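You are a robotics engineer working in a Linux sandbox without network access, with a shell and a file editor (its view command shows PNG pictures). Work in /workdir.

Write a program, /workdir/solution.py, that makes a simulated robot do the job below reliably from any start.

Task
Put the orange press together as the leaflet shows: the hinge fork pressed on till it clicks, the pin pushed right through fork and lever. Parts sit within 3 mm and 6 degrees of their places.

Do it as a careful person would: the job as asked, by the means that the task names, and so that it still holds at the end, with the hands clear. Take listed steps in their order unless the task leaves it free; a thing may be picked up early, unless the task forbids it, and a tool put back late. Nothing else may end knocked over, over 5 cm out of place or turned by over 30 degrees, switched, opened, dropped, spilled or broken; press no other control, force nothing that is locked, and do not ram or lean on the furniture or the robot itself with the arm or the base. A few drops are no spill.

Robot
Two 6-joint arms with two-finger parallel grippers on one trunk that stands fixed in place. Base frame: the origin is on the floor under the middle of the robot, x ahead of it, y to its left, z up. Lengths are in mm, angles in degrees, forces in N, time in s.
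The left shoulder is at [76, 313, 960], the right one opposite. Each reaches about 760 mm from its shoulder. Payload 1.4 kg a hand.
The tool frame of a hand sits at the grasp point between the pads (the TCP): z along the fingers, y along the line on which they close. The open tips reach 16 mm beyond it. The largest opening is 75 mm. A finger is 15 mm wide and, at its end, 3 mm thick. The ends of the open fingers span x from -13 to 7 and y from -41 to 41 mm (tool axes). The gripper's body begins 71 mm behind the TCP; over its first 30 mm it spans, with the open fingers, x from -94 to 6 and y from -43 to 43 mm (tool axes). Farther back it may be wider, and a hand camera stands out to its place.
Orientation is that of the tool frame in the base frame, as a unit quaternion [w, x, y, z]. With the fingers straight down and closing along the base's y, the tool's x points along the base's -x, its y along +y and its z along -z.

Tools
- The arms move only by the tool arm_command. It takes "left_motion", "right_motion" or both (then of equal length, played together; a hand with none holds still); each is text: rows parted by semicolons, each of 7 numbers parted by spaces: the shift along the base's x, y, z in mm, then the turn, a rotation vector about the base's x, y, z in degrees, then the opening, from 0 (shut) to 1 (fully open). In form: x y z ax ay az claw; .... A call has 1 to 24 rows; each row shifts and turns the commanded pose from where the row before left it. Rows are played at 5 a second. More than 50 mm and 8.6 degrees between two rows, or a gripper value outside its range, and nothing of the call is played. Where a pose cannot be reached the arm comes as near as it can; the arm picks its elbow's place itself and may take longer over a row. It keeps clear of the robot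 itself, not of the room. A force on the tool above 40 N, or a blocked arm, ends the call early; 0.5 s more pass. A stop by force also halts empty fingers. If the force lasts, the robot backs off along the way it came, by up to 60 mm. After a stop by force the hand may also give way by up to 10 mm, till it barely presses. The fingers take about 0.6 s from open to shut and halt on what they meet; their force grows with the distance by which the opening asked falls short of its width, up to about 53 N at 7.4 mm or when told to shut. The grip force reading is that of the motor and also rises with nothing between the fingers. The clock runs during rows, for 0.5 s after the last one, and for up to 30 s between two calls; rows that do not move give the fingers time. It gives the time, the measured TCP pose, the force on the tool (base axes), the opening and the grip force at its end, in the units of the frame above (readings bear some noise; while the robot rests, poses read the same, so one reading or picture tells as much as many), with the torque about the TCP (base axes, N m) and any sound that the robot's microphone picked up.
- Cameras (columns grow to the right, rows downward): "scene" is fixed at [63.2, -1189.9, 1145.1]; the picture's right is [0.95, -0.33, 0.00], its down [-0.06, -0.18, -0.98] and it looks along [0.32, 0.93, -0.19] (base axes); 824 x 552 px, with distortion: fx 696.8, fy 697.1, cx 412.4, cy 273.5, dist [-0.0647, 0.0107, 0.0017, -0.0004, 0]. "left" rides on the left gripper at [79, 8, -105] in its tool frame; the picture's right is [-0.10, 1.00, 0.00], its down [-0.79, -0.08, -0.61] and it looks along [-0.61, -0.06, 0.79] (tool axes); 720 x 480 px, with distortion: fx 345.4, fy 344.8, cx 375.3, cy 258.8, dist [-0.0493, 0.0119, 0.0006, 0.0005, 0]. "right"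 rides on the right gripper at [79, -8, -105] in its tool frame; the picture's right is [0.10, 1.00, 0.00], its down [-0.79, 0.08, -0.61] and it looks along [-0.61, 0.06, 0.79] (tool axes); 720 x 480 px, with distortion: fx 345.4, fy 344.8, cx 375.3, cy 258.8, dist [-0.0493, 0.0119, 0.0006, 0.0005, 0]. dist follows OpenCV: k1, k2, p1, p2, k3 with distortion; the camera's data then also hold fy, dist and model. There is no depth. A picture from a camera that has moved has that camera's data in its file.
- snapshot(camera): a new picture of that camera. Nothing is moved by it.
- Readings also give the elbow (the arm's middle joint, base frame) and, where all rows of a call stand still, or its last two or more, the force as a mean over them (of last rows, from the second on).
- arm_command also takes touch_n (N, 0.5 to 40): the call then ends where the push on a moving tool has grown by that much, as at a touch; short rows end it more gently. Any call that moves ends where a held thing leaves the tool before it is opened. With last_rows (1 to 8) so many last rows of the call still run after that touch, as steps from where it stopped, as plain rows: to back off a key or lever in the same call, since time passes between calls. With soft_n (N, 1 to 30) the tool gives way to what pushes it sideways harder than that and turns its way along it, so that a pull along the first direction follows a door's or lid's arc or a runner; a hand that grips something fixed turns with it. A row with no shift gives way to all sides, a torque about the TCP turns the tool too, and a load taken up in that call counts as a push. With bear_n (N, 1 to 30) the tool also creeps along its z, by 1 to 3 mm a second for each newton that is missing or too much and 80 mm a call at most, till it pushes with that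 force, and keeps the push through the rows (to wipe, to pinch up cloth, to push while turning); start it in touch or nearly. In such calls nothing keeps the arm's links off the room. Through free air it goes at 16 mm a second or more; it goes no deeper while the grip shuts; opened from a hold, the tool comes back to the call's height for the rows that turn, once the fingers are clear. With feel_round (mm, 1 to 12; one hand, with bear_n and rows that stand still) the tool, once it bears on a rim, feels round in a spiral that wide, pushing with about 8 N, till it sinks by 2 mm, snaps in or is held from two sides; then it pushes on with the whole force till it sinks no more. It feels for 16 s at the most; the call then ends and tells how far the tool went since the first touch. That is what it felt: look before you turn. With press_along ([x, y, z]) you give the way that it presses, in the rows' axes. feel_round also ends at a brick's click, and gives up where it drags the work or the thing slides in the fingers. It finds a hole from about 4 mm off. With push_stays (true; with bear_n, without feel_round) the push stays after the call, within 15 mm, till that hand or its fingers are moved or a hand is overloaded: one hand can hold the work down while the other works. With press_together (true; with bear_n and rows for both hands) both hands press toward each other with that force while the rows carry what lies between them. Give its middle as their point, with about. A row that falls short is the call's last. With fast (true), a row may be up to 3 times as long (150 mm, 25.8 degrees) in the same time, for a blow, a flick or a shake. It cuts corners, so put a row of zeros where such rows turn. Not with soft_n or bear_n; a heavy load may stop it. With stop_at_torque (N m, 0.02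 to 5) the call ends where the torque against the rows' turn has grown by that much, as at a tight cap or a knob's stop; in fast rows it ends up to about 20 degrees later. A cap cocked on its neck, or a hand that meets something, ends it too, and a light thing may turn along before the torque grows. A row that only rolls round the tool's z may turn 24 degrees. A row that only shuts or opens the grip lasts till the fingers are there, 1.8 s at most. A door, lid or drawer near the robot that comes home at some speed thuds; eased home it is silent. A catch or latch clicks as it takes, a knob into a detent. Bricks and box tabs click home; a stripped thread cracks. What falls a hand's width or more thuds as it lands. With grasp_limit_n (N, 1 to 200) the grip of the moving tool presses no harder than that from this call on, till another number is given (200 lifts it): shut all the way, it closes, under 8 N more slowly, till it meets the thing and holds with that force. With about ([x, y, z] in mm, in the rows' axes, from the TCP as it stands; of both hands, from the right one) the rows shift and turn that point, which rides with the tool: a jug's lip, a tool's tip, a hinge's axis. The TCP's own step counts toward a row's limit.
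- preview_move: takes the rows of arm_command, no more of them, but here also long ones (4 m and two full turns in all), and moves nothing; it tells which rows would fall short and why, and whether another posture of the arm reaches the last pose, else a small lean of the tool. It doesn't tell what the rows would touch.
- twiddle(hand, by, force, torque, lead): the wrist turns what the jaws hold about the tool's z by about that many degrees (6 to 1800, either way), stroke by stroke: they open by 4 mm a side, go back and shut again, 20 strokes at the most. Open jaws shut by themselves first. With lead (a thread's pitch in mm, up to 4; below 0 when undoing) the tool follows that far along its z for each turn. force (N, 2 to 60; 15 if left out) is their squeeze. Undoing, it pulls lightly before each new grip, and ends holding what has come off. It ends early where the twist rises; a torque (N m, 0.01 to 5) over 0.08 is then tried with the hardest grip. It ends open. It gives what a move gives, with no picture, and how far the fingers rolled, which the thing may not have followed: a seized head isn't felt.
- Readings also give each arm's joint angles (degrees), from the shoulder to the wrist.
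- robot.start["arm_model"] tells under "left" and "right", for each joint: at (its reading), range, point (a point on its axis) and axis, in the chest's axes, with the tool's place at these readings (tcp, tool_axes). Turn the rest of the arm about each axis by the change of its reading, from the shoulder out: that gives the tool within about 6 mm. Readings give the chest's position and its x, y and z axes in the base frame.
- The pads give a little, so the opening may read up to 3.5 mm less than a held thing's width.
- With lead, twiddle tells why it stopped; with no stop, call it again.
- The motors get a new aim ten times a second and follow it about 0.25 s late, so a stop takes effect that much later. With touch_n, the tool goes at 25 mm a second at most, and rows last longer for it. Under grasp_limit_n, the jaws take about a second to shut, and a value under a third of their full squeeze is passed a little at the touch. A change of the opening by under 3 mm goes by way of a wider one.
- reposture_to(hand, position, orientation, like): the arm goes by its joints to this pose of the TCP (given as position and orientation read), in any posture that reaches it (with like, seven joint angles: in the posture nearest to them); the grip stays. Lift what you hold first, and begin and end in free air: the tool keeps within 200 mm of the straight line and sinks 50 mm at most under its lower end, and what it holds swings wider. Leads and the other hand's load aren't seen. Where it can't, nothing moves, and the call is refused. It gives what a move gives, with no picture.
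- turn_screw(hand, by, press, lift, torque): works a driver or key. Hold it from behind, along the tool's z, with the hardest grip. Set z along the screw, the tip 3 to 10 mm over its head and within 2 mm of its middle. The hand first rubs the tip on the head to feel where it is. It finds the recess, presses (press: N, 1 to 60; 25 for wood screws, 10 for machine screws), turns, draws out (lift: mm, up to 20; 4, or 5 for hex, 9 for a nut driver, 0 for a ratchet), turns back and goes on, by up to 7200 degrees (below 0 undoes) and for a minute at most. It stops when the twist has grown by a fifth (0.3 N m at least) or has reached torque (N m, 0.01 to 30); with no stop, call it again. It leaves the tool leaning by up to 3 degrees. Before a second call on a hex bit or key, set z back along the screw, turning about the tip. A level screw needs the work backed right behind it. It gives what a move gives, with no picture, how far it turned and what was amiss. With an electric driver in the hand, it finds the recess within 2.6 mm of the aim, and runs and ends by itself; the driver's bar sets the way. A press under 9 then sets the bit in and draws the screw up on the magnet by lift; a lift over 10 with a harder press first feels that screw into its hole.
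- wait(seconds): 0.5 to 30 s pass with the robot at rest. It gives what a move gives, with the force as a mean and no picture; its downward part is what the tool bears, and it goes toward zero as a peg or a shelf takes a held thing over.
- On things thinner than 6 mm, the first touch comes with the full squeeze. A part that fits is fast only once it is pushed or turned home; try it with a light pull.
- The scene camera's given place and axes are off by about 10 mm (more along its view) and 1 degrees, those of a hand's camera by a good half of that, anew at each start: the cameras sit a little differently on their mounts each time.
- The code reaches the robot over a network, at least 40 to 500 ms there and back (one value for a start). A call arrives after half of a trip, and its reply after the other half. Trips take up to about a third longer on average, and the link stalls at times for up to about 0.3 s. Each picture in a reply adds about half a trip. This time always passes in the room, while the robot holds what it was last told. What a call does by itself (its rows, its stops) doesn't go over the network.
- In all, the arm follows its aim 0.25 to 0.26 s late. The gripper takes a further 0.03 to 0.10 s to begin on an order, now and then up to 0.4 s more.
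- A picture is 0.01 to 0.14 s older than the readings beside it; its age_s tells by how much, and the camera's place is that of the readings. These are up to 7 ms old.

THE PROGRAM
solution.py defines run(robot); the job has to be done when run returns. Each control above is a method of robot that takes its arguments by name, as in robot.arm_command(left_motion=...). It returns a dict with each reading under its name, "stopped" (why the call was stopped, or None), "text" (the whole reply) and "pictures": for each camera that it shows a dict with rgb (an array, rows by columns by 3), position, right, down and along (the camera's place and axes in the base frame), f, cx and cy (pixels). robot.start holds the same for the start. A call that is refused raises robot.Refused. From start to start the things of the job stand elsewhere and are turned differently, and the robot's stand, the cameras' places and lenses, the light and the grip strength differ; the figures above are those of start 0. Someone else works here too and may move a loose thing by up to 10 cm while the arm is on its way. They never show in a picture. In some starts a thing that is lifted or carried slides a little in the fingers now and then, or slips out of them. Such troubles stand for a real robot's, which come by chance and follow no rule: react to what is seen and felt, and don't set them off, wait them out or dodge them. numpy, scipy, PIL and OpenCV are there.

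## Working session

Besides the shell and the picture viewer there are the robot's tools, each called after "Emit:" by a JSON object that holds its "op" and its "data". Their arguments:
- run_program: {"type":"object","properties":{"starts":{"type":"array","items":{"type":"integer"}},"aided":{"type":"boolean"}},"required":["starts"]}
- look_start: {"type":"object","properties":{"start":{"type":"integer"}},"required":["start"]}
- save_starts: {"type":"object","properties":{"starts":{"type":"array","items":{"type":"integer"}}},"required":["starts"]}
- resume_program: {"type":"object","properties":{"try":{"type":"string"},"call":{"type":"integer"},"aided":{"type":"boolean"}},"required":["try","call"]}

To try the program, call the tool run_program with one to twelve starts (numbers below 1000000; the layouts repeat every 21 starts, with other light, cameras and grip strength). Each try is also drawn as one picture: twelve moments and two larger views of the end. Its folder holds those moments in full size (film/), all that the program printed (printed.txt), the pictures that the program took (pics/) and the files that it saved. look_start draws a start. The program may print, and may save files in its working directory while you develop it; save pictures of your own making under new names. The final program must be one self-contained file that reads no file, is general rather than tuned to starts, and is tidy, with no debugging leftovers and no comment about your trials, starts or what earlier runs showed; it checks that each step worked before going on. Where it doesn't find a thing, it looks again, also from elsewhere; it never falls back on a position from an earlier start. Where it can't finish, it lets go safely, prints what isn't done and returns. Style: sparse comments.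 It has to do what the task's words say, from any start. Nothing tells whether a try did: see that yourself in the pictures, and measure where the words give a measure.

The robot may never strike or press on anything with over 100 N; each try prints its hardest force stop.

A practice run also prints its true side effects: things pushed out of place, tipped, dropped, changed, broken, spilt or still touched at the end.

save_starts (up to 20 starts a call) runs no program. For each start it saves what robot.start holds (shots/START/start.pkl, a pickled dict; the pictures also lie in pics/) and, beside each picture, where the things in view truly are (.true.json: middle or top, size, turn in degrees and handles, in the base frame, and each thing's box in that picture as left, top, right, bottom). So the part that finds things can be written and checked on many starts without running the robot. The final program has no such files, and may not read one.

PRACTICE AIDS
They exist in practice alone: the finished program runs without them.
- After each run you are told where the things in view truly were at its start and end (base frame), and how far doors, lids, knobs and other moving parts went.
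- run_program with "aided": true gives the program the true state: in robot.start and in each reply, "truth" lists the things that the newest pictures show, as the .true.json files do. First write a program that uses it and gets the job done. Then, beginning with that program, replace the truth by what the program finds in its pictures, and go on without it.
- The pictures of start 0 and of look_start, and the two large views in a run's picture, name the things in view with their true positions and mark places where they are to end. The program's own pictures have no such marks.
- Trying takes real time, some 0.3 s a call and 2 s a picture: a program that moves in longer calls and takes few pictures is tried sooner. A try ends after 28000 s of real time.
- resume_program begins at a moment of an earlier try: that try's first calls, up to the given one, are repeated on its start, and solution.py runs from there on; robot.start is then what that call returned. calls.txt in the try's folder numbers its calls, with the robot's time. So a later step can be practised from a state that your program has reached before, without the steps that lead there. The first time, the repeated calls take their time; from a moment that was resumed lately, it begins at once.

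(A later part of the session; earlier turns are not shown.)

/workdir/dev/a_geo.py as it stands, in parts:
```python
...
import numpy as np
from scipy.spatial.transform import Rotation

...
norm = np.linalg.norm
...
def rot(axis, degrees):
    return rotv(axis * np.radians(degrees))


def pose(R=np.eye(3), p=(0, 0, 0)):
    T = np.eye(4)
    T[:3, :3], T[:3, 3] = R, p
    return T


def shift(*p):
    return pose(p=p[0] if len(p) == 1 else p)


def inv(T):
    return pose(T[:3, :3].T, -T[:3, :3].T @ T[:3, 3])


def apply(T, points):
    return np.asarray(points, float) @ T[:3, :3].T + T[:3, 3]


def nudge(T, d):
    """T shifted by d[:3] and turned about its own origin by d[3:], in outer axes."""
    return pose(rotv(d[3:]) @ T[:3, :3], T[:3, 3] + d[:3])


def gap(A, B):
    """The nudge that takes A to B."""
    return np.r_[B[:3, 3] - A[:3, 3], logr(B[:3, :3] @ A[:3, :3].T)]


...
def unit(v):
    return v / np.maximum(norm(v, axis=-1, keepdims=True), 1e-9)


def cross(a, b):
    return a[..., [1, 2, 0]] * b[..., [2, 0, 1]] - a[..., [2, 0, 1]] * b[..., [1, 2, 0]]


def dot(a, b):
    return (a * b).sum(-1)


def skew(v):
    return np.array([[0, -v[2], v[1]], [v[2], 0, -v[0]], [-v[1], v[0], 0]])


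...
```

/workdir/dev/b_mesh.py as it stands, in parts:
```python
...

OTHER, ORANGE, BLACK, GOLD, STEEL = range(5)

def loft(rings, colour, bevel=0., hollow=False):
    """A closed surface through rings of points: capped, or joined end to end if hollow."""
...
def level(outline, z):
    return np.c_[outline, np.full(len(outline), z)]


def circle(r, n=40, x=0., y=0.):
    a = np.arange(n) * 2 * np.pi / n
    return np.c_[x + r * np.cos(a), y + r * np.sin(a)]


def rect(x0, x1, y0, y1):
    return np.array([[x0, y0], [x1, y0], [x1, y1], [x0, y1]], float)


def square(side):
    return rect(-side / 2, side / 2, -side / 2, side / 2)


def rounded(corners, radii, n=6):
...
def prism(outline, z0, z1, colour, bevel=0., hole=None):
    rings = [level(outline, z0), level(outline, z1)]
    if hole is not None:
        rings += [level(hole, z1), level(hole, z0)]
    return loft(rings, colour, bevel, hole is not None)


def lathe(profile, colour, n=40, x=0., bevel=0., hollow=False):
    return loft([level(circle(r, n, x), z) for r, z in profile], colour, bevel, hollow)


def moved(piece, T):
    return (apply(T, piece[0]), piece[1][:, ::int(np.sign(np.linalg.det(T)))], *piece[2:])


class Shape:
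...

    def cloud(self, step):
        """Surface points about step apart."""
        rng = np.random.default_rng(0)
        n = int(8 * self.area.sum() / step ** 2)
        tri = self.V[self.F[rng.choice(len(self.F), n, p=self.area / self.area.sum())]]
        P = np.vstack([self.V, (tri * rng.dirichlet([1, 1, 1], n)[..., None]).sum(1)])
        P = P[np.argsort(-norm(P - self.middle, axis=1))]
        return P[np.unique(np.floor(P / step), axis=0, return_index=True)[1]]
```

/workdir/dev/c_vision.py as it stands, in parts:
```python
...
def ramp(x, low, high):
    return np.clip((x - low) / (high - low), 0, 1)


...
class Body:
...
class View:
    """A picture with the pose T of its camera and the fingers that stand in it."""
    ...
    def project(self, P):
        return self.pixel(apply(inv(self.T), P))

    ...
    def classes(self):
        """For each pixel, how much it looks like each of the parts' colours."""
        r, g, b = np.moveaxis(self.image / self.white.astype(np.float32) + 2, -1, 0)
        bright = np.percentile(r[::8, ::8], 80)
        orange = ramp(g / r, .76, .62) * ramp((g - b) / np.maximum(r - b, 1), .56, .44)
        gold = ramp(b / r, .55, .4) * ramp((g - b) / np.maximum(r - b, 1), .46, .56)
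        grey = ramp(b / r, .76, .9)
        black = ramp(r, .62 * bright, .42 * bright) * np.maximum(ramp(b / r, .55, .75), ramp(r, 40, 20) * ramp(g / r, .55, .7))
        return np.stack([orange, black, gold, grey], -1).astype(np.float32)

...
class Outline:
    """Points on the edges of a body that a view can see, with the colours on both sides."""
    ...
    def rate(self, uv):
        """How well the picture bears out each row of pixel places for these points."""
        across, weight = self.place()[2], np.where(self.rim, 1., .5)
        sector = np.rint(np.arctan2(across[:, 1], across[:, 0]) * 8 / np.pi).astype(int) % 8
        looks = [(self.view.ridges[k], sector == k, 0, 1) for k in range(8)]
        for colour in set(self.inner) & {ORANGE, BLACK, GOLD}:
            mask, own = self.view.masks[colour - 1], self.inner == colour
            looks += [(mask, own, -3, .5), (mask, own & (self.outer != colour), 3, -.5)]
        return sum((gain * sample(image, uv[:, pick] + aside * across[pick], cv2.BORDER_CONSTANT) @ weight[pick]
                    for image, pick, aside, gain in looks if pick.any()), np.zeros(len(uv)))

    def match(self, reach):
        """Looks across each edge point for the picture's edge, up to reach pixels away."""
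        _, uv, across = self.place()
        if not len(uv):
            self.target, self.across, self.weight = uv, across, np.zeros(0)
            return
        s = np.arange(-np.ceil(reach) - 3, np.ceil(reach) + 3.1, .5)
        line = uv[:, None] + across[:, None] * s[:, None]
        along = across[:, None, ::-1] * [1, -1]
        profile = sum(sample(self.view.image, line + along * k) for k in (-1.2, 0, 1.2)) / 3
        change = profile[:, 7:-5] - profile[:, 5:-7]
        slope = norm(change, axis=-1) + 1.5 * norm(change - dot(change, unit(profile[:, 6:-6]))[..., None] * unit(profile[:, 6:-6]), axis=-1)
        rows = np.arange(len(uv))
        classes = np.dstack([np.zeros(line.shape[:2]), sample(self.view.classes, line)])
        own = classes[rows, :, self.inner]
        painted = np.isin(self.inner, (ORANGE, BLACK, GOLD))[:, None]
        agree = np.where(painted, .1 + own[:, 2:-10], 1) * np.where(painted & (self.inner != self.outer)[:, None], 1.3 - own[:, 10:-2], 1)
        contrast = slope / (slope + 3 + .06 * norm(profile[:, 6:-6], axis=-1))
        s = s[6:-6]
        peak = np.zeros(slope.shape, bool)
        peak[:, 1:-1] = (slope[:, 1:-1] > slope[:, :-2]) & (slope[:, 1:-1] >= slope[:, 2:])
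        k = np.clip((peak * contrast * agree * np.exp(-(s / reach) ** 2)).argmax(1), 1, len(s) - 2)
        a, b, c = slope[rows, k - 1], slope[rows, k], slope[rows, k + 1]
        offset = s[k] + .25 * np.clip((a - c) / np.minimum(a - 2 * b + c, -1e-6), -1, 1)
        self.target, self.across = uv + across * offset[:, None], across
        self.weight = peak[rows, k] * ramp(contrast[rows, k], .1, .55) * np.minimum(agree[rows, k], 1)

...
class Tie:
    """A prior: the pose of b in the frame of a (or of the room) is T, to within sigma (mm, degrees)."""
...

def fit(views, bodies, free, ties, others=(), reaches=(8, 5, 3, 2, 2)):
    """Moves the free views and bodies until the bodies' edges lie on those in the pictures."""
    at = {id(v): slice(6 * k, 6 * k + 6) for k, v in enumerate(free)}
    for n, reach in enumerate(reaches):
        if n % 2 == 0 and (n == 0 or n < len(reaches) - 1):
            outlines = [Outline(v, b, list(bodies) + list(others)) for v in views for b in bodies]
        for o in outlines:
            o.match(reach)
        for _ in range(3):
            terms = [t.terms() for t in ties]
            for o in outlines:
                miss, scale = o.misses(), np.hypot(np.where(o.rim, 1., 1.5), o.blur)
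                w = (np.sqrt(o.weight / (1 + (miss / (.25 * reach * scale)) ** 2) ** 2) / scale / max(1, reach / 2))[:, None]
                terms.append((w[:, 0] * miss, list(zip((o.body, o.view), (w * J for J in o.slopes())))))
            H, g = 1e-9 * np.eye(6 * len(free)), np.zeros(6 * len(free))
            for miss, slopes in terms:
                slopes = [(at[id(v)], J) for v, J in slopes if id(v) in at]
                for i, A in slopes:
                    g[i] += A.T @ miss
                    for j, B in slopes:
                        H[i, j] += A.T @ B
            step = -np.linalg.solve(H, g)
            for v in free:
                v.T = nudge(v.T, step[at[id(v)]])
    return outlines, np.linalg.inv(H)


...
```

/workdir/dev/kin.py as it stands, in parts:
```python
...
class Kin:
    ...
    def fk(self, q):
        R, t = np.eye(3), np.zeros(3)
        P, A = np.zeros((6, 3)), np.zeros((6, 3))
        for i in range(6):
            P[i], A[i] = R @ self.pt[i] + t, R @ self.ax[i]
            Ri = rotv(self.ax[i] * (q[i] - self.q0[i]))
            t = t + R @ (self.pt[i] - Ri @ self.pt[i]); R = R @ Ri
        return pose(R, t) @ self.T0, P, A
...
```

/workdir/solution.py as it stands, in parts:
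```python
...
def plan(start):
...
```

```bash
cd /workdir/dev && cat > /tmp/t.py <<'E'
import sys; sys.path.insert(0,'/workdir/dev')
from kin import Kin
for f in ('a_geo','dbg'): exec(open(f'/workdir/dev/{f}.py').read())
D=pickle.load(open('/tmp/kin.pkl','rb'))
for side in('right','left'):
    K=Kin(pickle.load(open('/workdir/shots/3/start.pkl','rb')),side)
    for mode in (0,1,2):
        A=[];b=[]
        for st,c,T,q,Tt,cam,sup in D:
            if st!=3 or c!=side or sup<.7: continue
            F,P,Ax=K.fk(q)
            J=np.r_[np.cross(Ax,F[:3,3]-P).T,Ax.T]*np.radians(1)
            R=T[:3,:3]
            mount=np.kron(np.eye(2),R)*[1,1,1,.01745,.01745,.01745]
            masses=[(P[1]+P[2])/2,(P[2]+P[3])/2,P[3],P[5]]; m=[1.5,1.,.4,.9]; frm=[1,2,2,5]
            tau=np.array([sum(mm*Ax[j]@np.cross(p-P[j],[0,0,-9.81e-3]) for p,mm,f in zip(masses,m,frm) if j<=f) for j in range(6)])
            base=np.eye(6)*[1,1,1,.01745,.01745,.01745]
            cols=[J,mount,base]+([J*tau] if mode>=1 else [])+([J*np.tanh(tau/.1)] if mode>=2 else [])
            W=np.diag([1,1,1,300,300,300])
            A.append(W@np.hstack(cols)); b.append(W@gap(T,Tt))
        A=np.vstack(A); b=np.concatenate(b)
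        sig=np.r_[[2]*6,[.7]*3,[.3]*3,[.5]*3,[.1]*3,[.5]*(6*mode)]
        x=np.linalg.solve(A.T@A+np.diag(1/sig**2)*.5,A.T@b)
        r=(b-A@x).reshape(-1,6)*[1,1,1,57.3/300,57.3/300,57.3/300]
        print(side,mode,'res',r.std(0)); print(x.reshape(-1,6))
E
python3 /tmp/t.py
```

```text
right 0 res [0.47 0.76 0.88 0.1  0.11 0.12]
[[ 0.56 -0.35  0.06 -0.63  1.36 -0.56]
 [-0.57  0.86 -0.83  0.28 -0.16 -0.13]
 [-1.51  0.14  0.48 -0.1  -0.17 -0.14]]
right 1 res [0.36 0.82 0.49 0.09 0.09 0.12]
[[ 0.62 -1.11  0.54 -0.8   1.5  -0.5 ]
 [-0.15  0.75 -0.16  0.22 -0.14 -0.12]
 [-0.93  0.36  0.11 -0.06 -0.12 -0.12]
 [ 0.    0.08 -0.1   1.12 -0.33  0.  ]]
right 2 res [0.36 0.82 0.49 0.09 0.09 0.11]
[[ 0.62 -1.04  0.58 -0.88  1.52 -0.49]
 [ 0.01  0.75 -0.25  0.23 -0.08 -0.12]
 [-0.99  0.32  0.09 -0.07 -0.1  -0.12]
 [ 0.    0.08 -0.11  1.08 -0.02  0.  ]
 [ 0.   -0.07  0.04  0.01 -0.15  0.  ]]
left 0 res [0.72 0.57 1.82 0.2  0.15 0.21]
[[ 1.04 -0.21  0.59 -1.93  1.25 -2.35]
 [-0.96 -1.   -2.94 -0.42  0.01  0.19]
 [-2.1   0.63  0.96  0.18 -0.32  0.19]]
left 1 res [0.73 0.58 1.34 0.21 0.15 0.2 ]
[[ 1.07 -1.45  1.74 -2.04  1.32 -2.37]
 [-0.47 -0.88 -1.49 -0.33 -0.04  0.17]
 [-1.41 -0.15  0.25  0.18 -0.32  0.22]
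 [ 0.    0.12 -0.26  1.48  0.61  0.  ]]
left 2 res [0.69 0.54 1.33 0.21 0.16 0.18]
[[ 1.08 -1.39  1.49 -1.99  1.35 -2.35]
 [-0.87 -0.89 -1.28 -0.33 -0.21  0.18]
 [-1.3  -0.22  0.3   0.16 -0.32  0.22]
 [ 0.    0.12 -0.23  1.64 -0.09  0.  ]
 [ 0.   -0.09  0.09  0.06  0.32  0.  ]]
```

```bash
cd /workdir/dev
mkdir -p src old; cp a_geo.py src/a_geo.py; cp b_mesh.py src/b_mesh.py; cp c_vision.py src/d_vision.py
cd src; python3 - <<'E'
s=open('a_geo.py').read()
s=s.replace("from scipy.spatial.transform import Rotation","from scipy.optimize import least_squares\nfrom scipy.spatial import cKDTree\nfrom scipy.spatial.transform import Rotation")
s=s.replace('''def shift(*p):''','''def upright(M):
    """The rotation nearest to M."""
    U, _, Vt = np.linalg.svd(M)
    return U @ Vt


def shift(*p):''').replace("def upright(M)","def rigid(M)")
s=s.replace('''def skew(v):''','''def turned(v, axis, angle):
    c, s = np.cos(angle)[..., None], np.sin(angle)[..., None]
    return v * c + cross(axis, v) * s + axis * dot(axis, v)[..., None] * (1 - c)


def angle_about(axis, u, v):
    return np.arctan2(dot(axis, cross(u, v)), dot(u, v) - dot(axis, u) * dot(axis, v))


def skew(v):''')
open('a_geo.py','w').write(s)
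s=open('b_mesh.py').read()
s=s.replace("OTHER, ORANGE, BLACK, GOLD, STEEL = range(5)","OTHER, ORANGE, BLACK, GOLD, GREY, STEEL = range(6)\nPAINTED = (ORANGE, BLACK, GOLD, GREY)")
s=s.replace('''    def cloud(self, step):''','''    @lru_cache(maxsize=None)
    def cloud(self, step):''')
open('b_mesh.py','w').write(s)
s=open('d_vision.py').read()
s=s.replace("set(self.inner) & {ORANGE, BLACK, GOLD}","set(self.inner) & set(PAINTED)").replace("np.isin(self.inner, (ORANGE, BLACK, GOLD))","np.isin(self.inner, PAINTED)")
s=s.replace("own = classes[rows, :, self.inner]","own = classes[rows, :, np.minimum(self.inner, GREY)]")
s=s.replace("grey = ramp(b / r, .76, .9)","grey = ramp(b / r, .82, .95)")
s=s.replace("orange = ramp(g / r, .76, .62) * ramp((g - b) / np.maximum(r - b, 1), .56, .44)\n        gold = ramp(b / r, .55, .4) * ramp((g - b) / np.maximum(r - b, 1), .46, .56)",
 "hue = (g - b) / np.maximum(r - b, 1)\n        orange = ramp(g / r, .8, .66) * ramp(hue, .56, .44)\n        gold = ramp(b / r, .56, .42) * ramp(hue, .48, .58)")
s=s.replace("np.maximum(ramp(b / r, .55, .75), ramp(r, 40, 20) * ramp(g / r, .55, .7))","np.maximum(ramp(b / r, .6, .8), ramp(r, 45, 25) * ramp(g / r, .6, .75))")
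s=s.replace('''def fit(views, bodies, free, ties, others=(), reaches=(8, 5, 3, 2, 2)):
    """Moves the free views and bodies until the bodies' edges lie on those in the pictures."""
''','''def fit(pairs, ties, others=(), reaches=(8, 5, 3, 2, 2)):
    """Moves the tied views and bodies until, in each pair, the body's edges lie on those in the picture."""
    free = list({id(t.b): t.b for t in ties}.values())
''').replace("[Outline(v, b, list(bodies) + list(others)) for v in views for b in bodies]","[Outline(v, b, others) for v, b in pairs]")
open('d_vision.py','w').write(s)
E
cat > c_kit.py <<'E'


# ---------------------------------------------------------------- the kit and the hand
# Every part's frame has the axes of the finished press: x from ring to column, z up.

ALONG_Y = pose(np.array([[1., 0, 0], [0, 0, -1], [0, 1, 0]]))
RING_X = -79.2
EYE_Z = 42.9
HOLE_Z = 40.4


def base_shape():
    plate = rounded(np.array([[-155., -65], [30, -50], [30, 50], [-155, 65]]), (29.5, 20, 20, 29.5))
    column = [level(square(side), z) for side, z in ((18, 15), (18, 143.2), (15.5, 145))]
    return Shape(prism(plate, 3.2, 15, ORANGE, 2.2), loft(column, STEEL, .3))


def leaflet_shape():
    return Shape(moved(prism(rect(-210, 210, 0, 3), 0, 297, GREY), pose(rot(X, -27))))


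def sleeve_shape():
    return Shape(prism(rounded(square(27), [3] * 4, 4), 0, 74, BLACK, .3, rounded(square(19.3), [.2] * 4, 4)))


def ring_shape():
    return Shape(prism(square(29.9), 0, 33.8, ORANGE, .7, square(18.4)),
                 prism(circle(47.5, 48, RING_X), 0, 9.6, ORANGE, .1, circle(39.5, 48, RING_X)),
                 prism(rect(RING_X + 41.5, -14, -10.9, 10.9), 0, 9.6, ORANGE))


def funnel_shape():
    profile = [(9, 0), (9, 4), (38, 22), (38, 34.6), (46.8, 34.6), (46.8, 62), (44, 62), (44, 37.8), (36, 37.8),
               (36, 23), (6.5, 5), (6.5, 0)]
    return Shape(lathe(profile, STEEL, 48, hollow=True))


def strainer_shape():
    cone = [(19.9, 19), (18.8, 28), (15, 37), (7, 45.5), (.5, 50)]
    return Shape(prism(circle(43, 48), 0, 19, STEEL, .3), lathe(cone, STEEL, 20))


def fork_shape():
    a = np.radians(np.arange(0, 181, 15))
    cheek = np.r_[np.c_[14.8 * np.cos(a), HOLE_Z + 14.8 * np.sin(a)], [[-14.8, 24], [0, 24], [14.8, 24]]]
    hole = np.roll(circle(4, 16, 0, HOLE_Z), 2, 0)
    return Shape(prism(square(29.4), 0, 24.6, ORANGE, 1), prism(rect(16.6, 20.8, -14.8, 14.8), 12.6, 43.7, ORANGE, 1),
                 *[moved(prism(cheek, y, y + 6.25, ORANGE, .3, hole), ALONG_Y) for y in (8.75, -15)])


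BAR = shift(0, 0, EYE_Z) @ pose(rot(Y, 3.2))


def lever_shape():
    dome = [(35.4, 0), (34.5, 13), (29, 26), (24.3, 36.2), (13.3, 44.6), (13.3, 47)]
    return Shape(moved(prism(circle(16.2, 24, 0, EYE_Z), -8, 8, ORANGE, .3, circle(4.1, 24, 0, EYE_Z)), ALONG_Y),
                 moved(prism(rect(-129.5, -8, -8, 8), -1.8, 13.6, ORANGE, .3), BAR),
                 moved(prism(circle(11.6, 24, -4.4), -195.5, -128.5, BLACK, 2.4), BAR @ pose(rot(Y, 90))),
                 lathe(dome, ORANGE, 32, -79))


def pin_shape():
    lay = pose(rot(X, -90))
    return Shape(moved(prism(circle(10.4, 6), -22, 0, GOLD, .3), lay),
                 moved(lathe([(4, 0), (4, 35), (3, 36)], STEEL, 20), lay))


def blade(z, outer):
    z, outer = [16, -10.7, -25] + z, [3, 7.6, 13.5] + outer
    back, inner = [-5.5, -28.5, -42.4, -75, -92], [0, .6, 2, 3.2, 6.4]
    return loft([level(rect(b, 7.1, i, o), h) for h, b, i, o in zip(z, back, inner, outer)], BLACK, .5)


@lru_cache(maxsize=None)
def hand_shape(side, width):
    """The fingers at an opening, in the tool frame. The two hands mirror each other."""
    mirror, out = np.diag([1., -1, 1, 1]), shift(0, width / 2, 0)
    pieces = [moved(blade([-49, -63.3], [23.5, 23.6]), out), moved(blade([-53.2, -61.4], [25.3, 25.2]), mirror @ out),
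              moved(prism(rect(-35, 6.2, -35.1, 24.3), -69.3, -62.3, BLACK, .5), out),
              prism(rect(-94, 3, -43, 43), -100, -72, OTHER), prism(rect(-40, -10, -43, 43), -72, -66, OTHER),
              lathe([(30, -190), (30, -100)], OTHER, 10, -44)]
    return Shape(*[moved(p, mirror) if side == 'right' else p for p in pieces])


class Grasp:
    """The tool frame T in a part's frame, for a pinch of the given width at a point."""

    def __init__(self, point, closing, approach, width, deep=0., spare=24, cost=0.):
        R = np.c_[cross(closing, approach), closing, approach]
        self.T = pose(R, np.array(point) - R @ [1, 0, deep])
        self.width, self.open, self.cost = width, min(width + spare, 75), cost


def pinches(point, closings, width, leans=range(-60, 61, 10), **more):
    """Grasps along each closing line, with the fingers coming from above at various leans."""
    return [Grasp(point, c, turned(-Z, c, np.radians(lean)), width, **more)
            for c in np.array(closings, float) for lean in leans]


def around(step):
    return [rot(Z, a) @ Y for a in range(0, 360, step)]


class Part:
    def __init__(self, shape, seat, anchor, colour, grasps, turns=1, rests=(np.eye(4),)):
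        self.shape, self.seat, self.anchor, self.colour = shape, shift(seat), np.array(anchor, float), colour
        self.grasps, self.turns = grasps, turns
        self.rests = [shift(0, 0, -apply(T, shape.V)[:, 2].min()) @ T for T in rests]


def make_kit():
    sides = (Y, -Y)
    rim = [g for c in around(20) for s in (1, -1) for g in pinches(c * 45.4 + 53 * Z, [s * c], 3, deep=8, spare=22)]
    bar = [g for x in (-60, -85, -110) for g in pinches(apply(BAR, [x, 0, 6]), sides, 16, deep=9, cost=abs(x + 85) / 50)]
    handle = [Grasp(apply(BAR, [-142, 0, 4.4]), rot(X, roll) @ g.T[:3, 1], rot(X, roll) @ g.T[:3, 2], 23, 2, cost=2)
              for g in pinches(Z, sides, 23, range(-30, 31, 15)) for roll in range(-60, 61, 10)]
    return {
        'sleeve': Part(sleeve_shape(), (0, 0, 15), (0, 0, 40), BLACK, pinches((0, 0, 62), around(90), 27, deep=2), 4),
        'ring': Part(ring_shape(), (0, 0, 89), (0, 0, 20), ORANGE,
                     pinches((0, 0, 20), sides, 30, deep=2) + pinches((0, 0, 25), (X, -X), 30, deep=7, spare=20, cost=.5)),
        'funnel': Part(funnel_shape(), (RING_X, 0, 64), (0, 0, 55), GREY, rim, 0),
        'strainer': Part(strainer_shape(), (RING_X, 0, 101.5), (0, 0, 20), GREY,
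                         pinches((0, 0, 26), around(20), 39, deep=11, spare=18), 0),
        'fork': Part(fork_shape(), (0, 0, 123), (0, 0, 25), ORANGE,
                     pinches((0, 0, 30), sides, 30, deep=2) + pinches((3, 0, 30), (X, -X), 35.5, deep=2, cost=.5)),
        'lever': Part(lever_shape(), (0, 0, 123 + HOLE_Z - EYE_Z), (-79, 0, 25), ORANGE, bar + handle),
        'pin': Part(pin_shape(), (0, -15, 123 + HOLE_Z), (0, -11, 0), GOLD, pinches((0, -12, 0), (X, -X), 20, deep=10)),
    }
E
cat > e_arm.py <<'E'


# ---------------------------------------------------------------- arms

class Arm:
    """One arm. 'Read' poses and joints are the motors'; all others are corrected by what the camera has seen."""

    # Joint offsets, sag of four joints per metre of lever, shoulder shift, tool nudge.
    PRIOR = np.r_[np.zeros(6), np.radians([0, 0, 8, 0]), np.zeros(9)]
    SPREAD = np.r_[np.radians([1.2, 1.2, 1.2, 2.5, 2.5, 2.5, 1.5, 1.5, 5, 4]), [1.] * 3, [.8] * 3, np.radians([.3] * 3)]

    def __init__(self, robot, side):
        self.robot, self.side, self.sign = robot, side, 1 if side == 'left' else -1
        start = robot.start
        model = start['arm_model'][side]
        live = [k for k, axis in enumerate(model['axis']) if any(axis)]
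        chest = pose(rigid(np.transpose(start['chest axes'])), start['chest position'])
        self.home, self.range = np.radians(model['at'])[live], np.radians(model['range'])[live]
        self.point, self.axis = apply(chest, model['point'])[live], unit(np.array(model['axis'])[live] @ chest[:3, :3].T)
        self.flange = chest @ pose(rigid(np.transpose(model['tool_axes'])), model['tcp'])
        self.wrist = self.point[4] + self.axis[4] * (self.axis[4] @ (self.point[5] - self.point[4]))
        self.errors, self.bias = self.PRIOR.copy(), np.eye(4)
        self.note(start)
        self.command, self.opening = self.read.copy(), self.width
        picture = start['pictures'][side]
        self.mount = self.drawn_mount = inv(self.read) @ camera_pose(picture)
        fingers = picture['rgb'][-50:].reshape(-1, 3).astype(float)
        white = np.median(fingers[fingers.sum(1) < np.percentile(fingers.sum(1), 70)], 0)
        self.white = (white + 1) / (white[0] + 1)

    def chain(self, q):
        """Tool poses, joint points and joint axes for rows of joint angles."""
        q = np.atleast_2d(q)
        R, t, points, axes = np.tile(np.eye(3), (len(q), 1, 1)), np.zeros((len(q), 3)), [], []
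        for p, a, angle in zip(self.point, self.axis, (q - self.home).T):
            points.append(R @ p + t)
            axes.append(R @ a)
            K, angle = skew(a), angle[:, None, None]
            R = R @ (np.eye(3) + np.sin(angle) * K + (1 - np.cos(angle)) * (K @ K))
            t = points[-1] - R @ p
        T = np.tile(np.eye(4), (len(q), 1, 1))
        T[:, :3, :3], T[:, :3, 3] = R, t
        return T @ self.flange, np.stack(points, 1), np.stack(axes, 1)

    def solve(self, T):
        """Joint angles, elbow up, for tool poses; NaN where they are too far."""
        T = np.reshape(T, (-1, 4, 4))
        P, A, n = self.point, self.axis, self.axis[1]
        x0, z0 = self.flange[:3, 0], self.flange[:3, 2]
        wrist = T[:, :3, :3] @ apply(inv(self.flange), self.wrist) + T[:, :3, 3]
        swing = angle_about(A[0], self.wrist - P[0], wrist - P[0])
        wrist, x, z = [turned(v, A[0], -swing) for v in (wrist - P[0], T[:, :3, 0], T[:, :3, 2])]
        pitch = angle_about(n, z0, z)
        span = wrist + P[0] - turned(self.wrist - P[3], n, pitch) - P[1]
        upper, fore = P[2] - P[1], P[3] - P[2]
        bend = (dot(span, span) - upper @ upper - fore @ fore) / (2 * norm(upper) * norm(fore))
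        elbow = np.arccos(np.where(np.abs(bend) < 1, bend, np.nan)) - angle_about(n, upper, fore)
        shoulder = angle_about(n, upper + turned(fore, n, elbow), span)
        x, z = turned(x, n, -pitch), turned(z, n, -pitch)
        yaw = angle_about(A[4], z0, z)
        roll = angle_about(A[5], x0, turned(x, A[4], -yaw))
        q = self.home + np.c_[swing, shoulder, elbow, pitch - shoulder - elbow, yaw, roll]
        middle = self.range.mean(1)
        return (q - middle + np.pi) % (2 * np.pi) - np.pi + middle

    def slack(self, q):
        """Degrees left to the nearest joint limit or to a stretched elbow."""
        room = np.degrees(np.minimum(q - self.range[:, 0], self.range[:, 1] - q))
        return np.nan_to_num((room - [0, 0, 24, 0, 12, 0]).min(-1), nan=-90)

    def offsets(self, q, errors):
        T, points, axes = self.chain(q)
        hand = T[:, :3, :3] @ [-44, 0, -120] + T[:, :3, 3]
        lever = dot(axes, cross(hand[:, None] - points, -Z)) / 1000
        return errors[:6] + lever * np.r_[0, errors[6:10], 0]

    def tools(self, q, errors=None):
        """Where the tool is at these read joint angles."""
        e = self.errors if errors is None else errors
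        return shift(e[10:13]) @ self.chain(q + self.offsets(q, e))[0] @ nudge(np.eye(4), e[13:]) @ self.bias

    def joints(self, T):
        """The read joint angles that bring the tool to these poses."""
        e = self.errors
        q = self.solve(shift(-e[10:13]) @ T @ inv(nudge(np.eye(4), e[13:]) @ self.bias))
        return q - self.offsets(q - e[:6], e)

    @property
    def q(self):
        return self.solve(self.read)[0]

    @property
    def tool(self):
        return self.tools(self.q)[0]

    def note(self, reply):
        quaternion = np.roll(reply[self.side + '_orientation'], -1)
        self.read = pose(Rotation.from_quat(quaternion).as_matrix(), reply[self.side + '_position'])
        self.width, self.force = reply[self.side + '_gripper_width'], np.array(reply[self.side + '_wrist_force'])
        self.reply = reply

    def play(self, Q, rest=1, **options):
        """Commands these read joint angles, a row each. Returns why the arm stopped early, if it did."""
        rows, last = [], self.command
        for T in list(self.chain(Q)[0]) if len(Q) else []:
            d = gap(last, T)
            n = int(max(norm(d[:3]) / 48, np.degrees(norm(d[3:])) / 8.4)) + 1
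            rows += [np.r_[d[:3], np.degrees(d[3:])] / n] * n
            last = T
        rows += [np.zeros(6)] * rest
        for k in range(0, len(rows), 24):
            text = ';'.join(' '.join('%.3f' % v for v in (*row, self.opening / 75)) for row in rows[k:k + 24])
            self.note(self.robot.arm_command(**{self.side + '_motion': text}, **options))
            if self.reply['stopped']:
                self.command = self.read.copy()
                return self.reply['stopped']
        self.command = last

    def grip(self, opening, **options):
        self.opening = float(np.clip(opening, 0, 75))
        return self.play([], 2, **options)

    def look(self):
        picture = self.robot.snapshot(camera=self.side)['pictures'][self.side]
        self.read = camera_pose(picture) @ inv(self.drawn_mount)
        view = View(picture, self.tool @ self.mount, self.white, Body(self.fingers, inv(self.mount)))
        view.arm, view.q = self, self.q
        return view

    @property
    def fingers(self):
        return hand_shape(self.side, round(self.width))

    def trust(self, view):
        """Takes the camera pose that a fit gave the view as the truth near this posture."""
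        self.bias = self.bias @ inv(self.tools(view.q)[0]) @ view.T @ inv(self.mount)

    def find_mount(self, views):
        """Places the camera on the hand by the outlines of the fingers."""
        hands = [Body(v.hand.shape, np.eye(4), rims_only=True) for v in views]
        for v in views:
            v.T, v.hand = self.drawn_mount, None
        d = np.arange(-16.5, 17, 1.5)
        shifts = np.stack(np.meshgrid(d, d, d), -1).reshape(-1, 3)
        outlines = [Outline(v, hand, step=8) for v, hand in zip(views, hands)]
        score = sum(o.rate(o.view.project(o.P - shifts[:, None])) for o in outlines)
        for v in views:
            v.T = shift(shifts[score.argmax()]) @ v.T
        ties = [Tie(views[0], 6, .5, T=self.drawn_mount)] + [Tie(v, .02, .01, views[0]) for v in views[1:]]
        fit(list(zip(views, hands)), ties)
        self.mount = views[0].T
        for v, hand in zip(views, hands):
            v.T, v.hand = self.tools(v.q)[0] @ self.mount, Body(hand.shape, inv(self.mount))

    def spheres(self, q, width):
        """Centres and radii that fill the hand and the forearm, for rows of joint angles."""
        T, points, axes = self.chain(q + self.errors[:6])
        local, radii = hand_spheres(self.side, round(width))
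        limb = [points[:, 2] + (points[:, 3] - points[:, 2]) * t for t in np.linspace(0, 1, 7)]
        limb += [points[:, 4], (points[:, 3] + points[:, 4]) / 2 - (points[:, 4] - points[:, 5]) * 0]
        centres = np.concatenate([local @ T[:, :3, :3].transpose(0, 2, 1) + T[:, None, :3, 3], np.stack(limb, 1)], 1)
        return centres, np.r_[radii, [36] * 6, 42, 48, 40]


@lru_cache(maxsize=None)
def hand_spheres(side, width):
    skin = hand_shape(side, width).cloud(7)
    skin = skin[skin[:, 2] > -70]
    skin = skin[(skin[:, 2] > -15) | (np.arange(len(skin)) % 3 == 0)]
    y = 8 if side == 'left' else -8
    balls = [(x, y, -85, 18) for x in (-78, -44, -10) for y in (-28, 0, 28)]
    balls += [(-44, 0, z, 36) for z in (-110, -135, -160)] + [(x, y, -112, 9) for x in (10, 30, 50)] + [(85, y, -112, 20)]
    balls = np.array(balls, float)
    return np.r_[skin, balls[:, :3]], np.r_[np.zeros(len(skin)), balls[:, 3]]


def camera_pose(picture):
    return pose(rigid(np.c_[picture['right'], picture['down'], picture['along']]), picture['position'])


def calibrate(arms, sightings, base):
    """Finds the arms' errors and the place of the base from views of it. Returns each view's misfit."""
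    def unpack(x):
        errors = {arm: Arm.PRIOR + Arm.SPREAD * e for arm, e in zip(arms, x[4:].reshape(len(arms), -1))}
        return nudge(base.T, np.r_[x[:3], 0, 0, x[3] / 100]), errors

    def misfits(x):
        T, errors = unpack(x)
        return np.array([W @ gap(T, view.arm.tools(view.q, errors[view.arm])[0] @ view.arm.mount @ seen)
                         for view, seen, W in sightings])

    def residuals(x):
        misses = misfits(x)
        return np.r_[(misses / (1 + dot(misses, misses)[:, None] / 40) ** .25).ravel(), x[4:]]

    x = np.r_[np.zeros(4), np.concatenate([(arm.errors - Arm.PRIOR) / Arm.SPREAD for arm in arms])]
    x = least_squares(residuals, x, max_nfev=12, ftol=1e-4).x
    misses = norm(misfits(x), axis=1)
    base.T, errors = unpack(x)
    for arm in arms:
        arm.errors = errors[arm]
    return misses
E
cd ..; cat > /tmp/t.py <<'E'
import glob
for f in sorted(glob.glob('/workdir/dev/src/*.py')): exec(open(f).read())
exec(open('/workdir/dev/dbg.py').read())
class R: start=pickle.load(open('/workdir/shots/3/start.pkl','rb'))
for side in('left','right'):
    a=Arm(R,side); rng=np.random.default_rng(0)
    q=rng.uniform(np.radians([-60,-20,30,-60,20,-110]),np.radians([80,60,120,80,160,110]),(2000,6))
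    T=a.chain(q)[0]; t=time.time(); q2=a.solve(T); print(time.time()-t)
    e=np.abs(np.degrees(q2-q)).max(1); print(np.percentile(e,[50,90,99]), np.percentile(norm(a.chain(q2)[0][:,:3,3]-T[:,:3,3],axis=1),[50,99]), a.white)
    a.errors=a.errors+a.SPREAD*rng.normal(size=19)
    print(np.nanpercentile(norm(a.tools(a.joints(T))[:,:3,3]-T[:,:3,3],axis=1),[50,99]))
    print(a.spheres(q[:2],50)[0].shape)
L=pickle.load(open('/workdir/runs/007_start3/log.pkl','rb'))
for l in L[35:41]: print(l['T'][:3,3],np.degrees(l['q']),l['T'][:3,2])
import importlib.util
sp=importlib.util.spec_from_file_location('s','/workdir/runs/007_start3/solution.py'); m=importlib.util.module_from_spec(sp); sp.loader.exec_module(m)
for s,n,q in m.plan(R.start)[35:41]: print(np.degrees(q))
E
python3 /tmp/t.py
```

```text
0.006113767623901367
[0.01 0.02 0.11] [0.02 0.05] [1.   0.92 0.86]
[0.04 0.07]
(2, 333, 3)
0.0038950443267822266
[0.   0.   0.08] [0.01 0.03] [1.   0.92 0.87]
[0.03 0.05]
(2, 344, 3)
[313.5 126.5 894.8] [ 38.6   4.5 119.5  38.8  99.6   6.9] [ 0.33 -0.05 -0.94]
[517.2 335.4 865.2] [ -4.7  50.7  56.9  76.8  74.3 -91.3] [-0.05 -0.27 -0.96]
[514.2 334.7 926.2] [ -4.4  48.3  47.2  87.7  75.2 -93.4] [-0.03 -0.26 -0.97]
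[513.5 334.9 932.4] [ -4.2  47.4  47.4  87.6  75.7 -92. ] [-0.02 -0.25 -0.97]
[515.6 328.5 878.6] [ -3.4  44.2  65.3  65.6  77.1 -63.9] [ 0.1  -0.22 -0.97]
[512.  320.  867.7] [-2.6 52.  54.5 69.6 90.2  1.9] [ 0.07  0.01 -1.  ]
[ 38.5   4.9 119.4  38.6  99.6   6.7]
[ -4.8  51.3  56.   77.4  74.1 -91.3]
[  -2.3   38.5   74.9   65.1   80.4 -100.1]
[ -2.5  44.3  70.7  58.9  81.5 -47.6]
[-5.1 43.4 66.5 62.6 87.9  9.9]
[-2.7 52.4 54.4 69.6 90.4  2. ]
```

```bash
cd /workdir; ls; ls dev dev/src; wc -l dev/src/*; cat dev/src/a_geo.py dev/src/b_mesh.py
```

```text
dev
pics
runs
shots
solution.py
start0
dev:
a_geo.py
b_mesh.py
c_vision.py
crops.py
dbg.py
e1.py
e2.py
e3.py
e4.py
expl_head.py
kin.py
old
partfit.py
partfit2.py
pm.py
shapefit.py
src

dev/src:
a_geo.py
b_mesh.py
c_kit.py
d_vision.py
e_arm.py
   94 dev/src/a_geo.py
   95 dev/src/b_mesh.py
  128 dev/src/c_kit.py
  273 dev/src/d_vision.py
  202 dev/src/e_arm.py
  792 total
"""Assembles the orange press: sleeve, ring bracket, funnel, strainer, fork, lever, pin."""
from functools import cached_property, lru_cache

import cv2
import numpy as np
from scipy.optimize import least_squares
from scipy.spatial import cKDTree
from scipy.spatial.transform import Rotation

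X, Y, Z = np.eye(3)
norm = np.linalg.norm


# ---------------------------------------------------------------- geometry

def rotv(v):
    return cv2.Rodrigues(np.array(v, float))[0]


def logr(R):
    return Rotation.from_matrix(R).as_rotvec()


def rot(axis, degrees):
    return rotv(axis * np.radians(degrees))


def pose(R=np.eye(3), p=(0, 0, 0)):
    T = np.eye(4)
    T[:3, :3], T[:3, 3] = R, p
    return T


def rigid(M):
    """The rotation nearest to M."""
    U, _, Vt = np.linalg.svd(M)
    return U @ Vt


def shift(*p):
    return pose(p=p[0] if len(p) == 1 else p)


def inv(T):
    return pose(T[:3, :3].T, -T[:3, :3].T @ T[:3, 3])


def apply(T, points):
    return np.asarray(points, float) @ T[:3, :3].T + T[:3, 3]


def nudge(T, d):
    """T shifted by d[:3] and turned about its own origin by d[3:], in outer axes."""
    return pose(rotv(d[3:]) @ T[:3, :3], T[:3, 3] + d[:3])


def gap(A, B):
    """The nudge that takes A to B."""
    return np.r_[B[:3, 3] - A[:3, 3], logr(B[:3, :3] @ A[:3, :3].T)]


def apart(A, B):
    d = gap(A, B)
    return norm(d[:3]), np.degrees(norm(d[3:]))


def unit(v):
    return v / np.maximum(norm(v, axis=-1, keepdims=True), 1e-9)


def cross(a, b):
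    return a[..., [1, 2, 0]] * b[..., [2, 0, 1]] - a[..., [2, 0, 1]] * b[..., [1, 2, 0]]


def dot(a, b):
    return (a * b).sum(-1)


def turned(v, axis, angle):
    c, s = np.cos(angle)[..., None], np.sin(angle)[..., None]
    return v * c + cross(axis, v) * s + axis * dot(axis, v)[..., None] * (1 - c)


def angle_about(axis, u, v):
    return np.arctan2(dot(axis, cross(u, v)), dot(u, v) - dot(axis, u) * dot(axis, v))


def skew(v):
    return np.array([[0, -v[2], v[1]], [v[2], 0, -v[0]], [-v[1], v[0], 0]])


def aim(yaw, tilt=0, roll=0):
    """Fingers down, leaning by tilt toward the heading yaw, then rolled."""
    return rot(Z, yaw) @ rot(Y, -tilt) @ np.diag([-1., 1., -1.]) @ rot(Z, roll)


# ---------------------------------------------------------------- meshes

OTHER, ORANGE, BLACK, GOLD, GREY, STEEL = range(6)
PAINTED = (ORANGE, BLACK, GOLD, GREY)


def loft(rings, colour, bevel=0., hollow=False):
    """A closed surface through rings of points: capped, or joined end to end if hollow."""
    rings = np.array(rings, float)
    k, n = rings.shape[:2]
    i, j = [g.ravel() for g in np.mgrid[:k - 1 + hollow, :n]]
    a, b, c, d = i * n + j, i * n + (j + 1) % n, (i + 1) % k * n + (j + 1) % n, (i + 1) % k * n + j
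    faces = [np.c_[a, b, c], np.c_[a, c, d]]
    if not hollow:
        j = np.arange(1, n - 1)
        faces += [np.c_[0 * j, j + 1, j], np.c_[0 * j, j, j + 1] + (k - 1) * n]
    V, F = rings.reshape(-1, 3), np.vstack(faces)
    return V, F if np.linalg.det(V[F]).sum() > 0 else F[:, ::-1], colour, bevel


def level(outline, z):
    return np.c_[outline, np.full(len(outline), z)]


def circle(r, n=40, x=0., y=0.):
    a = np.arange(n) * 2 * np.pi / n
    return np.c_[x + r * np.cos(a), y + r * np.sin(a)]


def rect(x0, x1, y0, y1):
    return np.array([[x0, y0], [x1, y0], [x1, y1], [x0, y1]], float)


def square(side):
    return rect(-side / 2, side / 2, -side / 2, side / 2)


def rounded(corners, radii, n=6):
    out = []
    for a, b, c, r in zip(np.roll(corners, 1, 0), corners, np.roll(corners, -1, 0), radii):
        u, v = unit(b - a), unit(c - b)
        m, k = np.array([u[1], -u[0]]), np.array([v[1], -v[0]])
        t = np.arctan2(m[1], m[0]) + np.linspace(0, np.arccos(u @ v), n)
        out.append(b - r * (m + k) / (1 + m @ k) + r * np.c_[np.cos(t), np.sin(t)])
    return np.vstack(out)


def prism(outline, z0, z1, colour, bevel=0., hole=None):
    rings = [level(outline, z0), level(outline, z1)]
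    if hole is not None:
        rings += [level(hole, z1), level(hole, z0)]
    return loft(rings, colour, bevel, hole is not None)


def lathe(profile, colour, n=40, x=0., bevel=0., hollow=False):
    return loft([level(circle(r, n, x), z) for r, z in profile], colour, bevel, hollow)


def moved(piece, T):
    return (apply(T, piece[0]), piece[1][:, ::int(np.sign(np.linalg.det(T)))], *piece[2:])


class Shape:
    def __init__(self, *pieces):
        first = np.cumsum([0] + [len(p[0]) for p in pieces])
        self.V = np.vstack([p[0] for p in pieces])
        self.F = np.vstack([p[1] + o for p, o in zip(pieces, first)])
        self.colour, bevel = [np.concatenate([np.full(len(p[1]), p[k]) for p in pieces]) for k in (2, 3)]
        a, b, c = self.V[self.F].transpose(1, 0, 2)
        self.area = norm(cross(b - a, c - a), axis=1) / 2
        self.N = unit(cross(b - a, c - a))
        self.level = dot(self.N, a)
        ends = np.stack([self.F, np.roll(self.F, -1, 1)], -1).reshape(-1, 2)
        pairs = np.argsort(ends.min(1) * len(self.V) + ends.max(1), kind='stable').reshape(-1, 2)
        bend = dot(self.N[pairs[:, 0] // 3], self.N[pairs[:, 1] // 3])
        pairs, bend = pairs[bend < .9999], bend[bend < .9999]
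        self.E, self.sides = ends[pairs[:, 0]], pairs // 3
        self.along = unit(self.V[self.E[:, 1]] - self.V[self.E[:, 0]])
        self.convex = dot(cross(*self.N[self.sides].transpose(1, 0, 2)), self.along) > 0
        self.crease = bend < .75
        self.bevel = bevel[self.sides[:, 0]] * (self.crease & self.convex)
        self.middle = (self.V.min(0) + self.V.max(0)) / 2
        self.radius = norm(self.V - self.middle, axis=1).max()

    @lru_cache(maxsize=None)
    def cloud(self, step):
        """Surface points about step apart."""
        rng = np.random.default_rng(0)
        n = int(8 * self.area.sum() / step ** 2)
        tri = self.V[self.F[rng.choice(len(self.F), n, p=self.area / self.area.sum())]]
        P = np.vstack([self.V, (tri * rng.dirichlet([1, 1, 1], n)[..., None]).sum(1)])
        P = P[np.argsort(-norm(P - self.middle, axis=1))]
        return P[np.unique(np.floor(P / step), axis=0, return_index=True)[1]]
```

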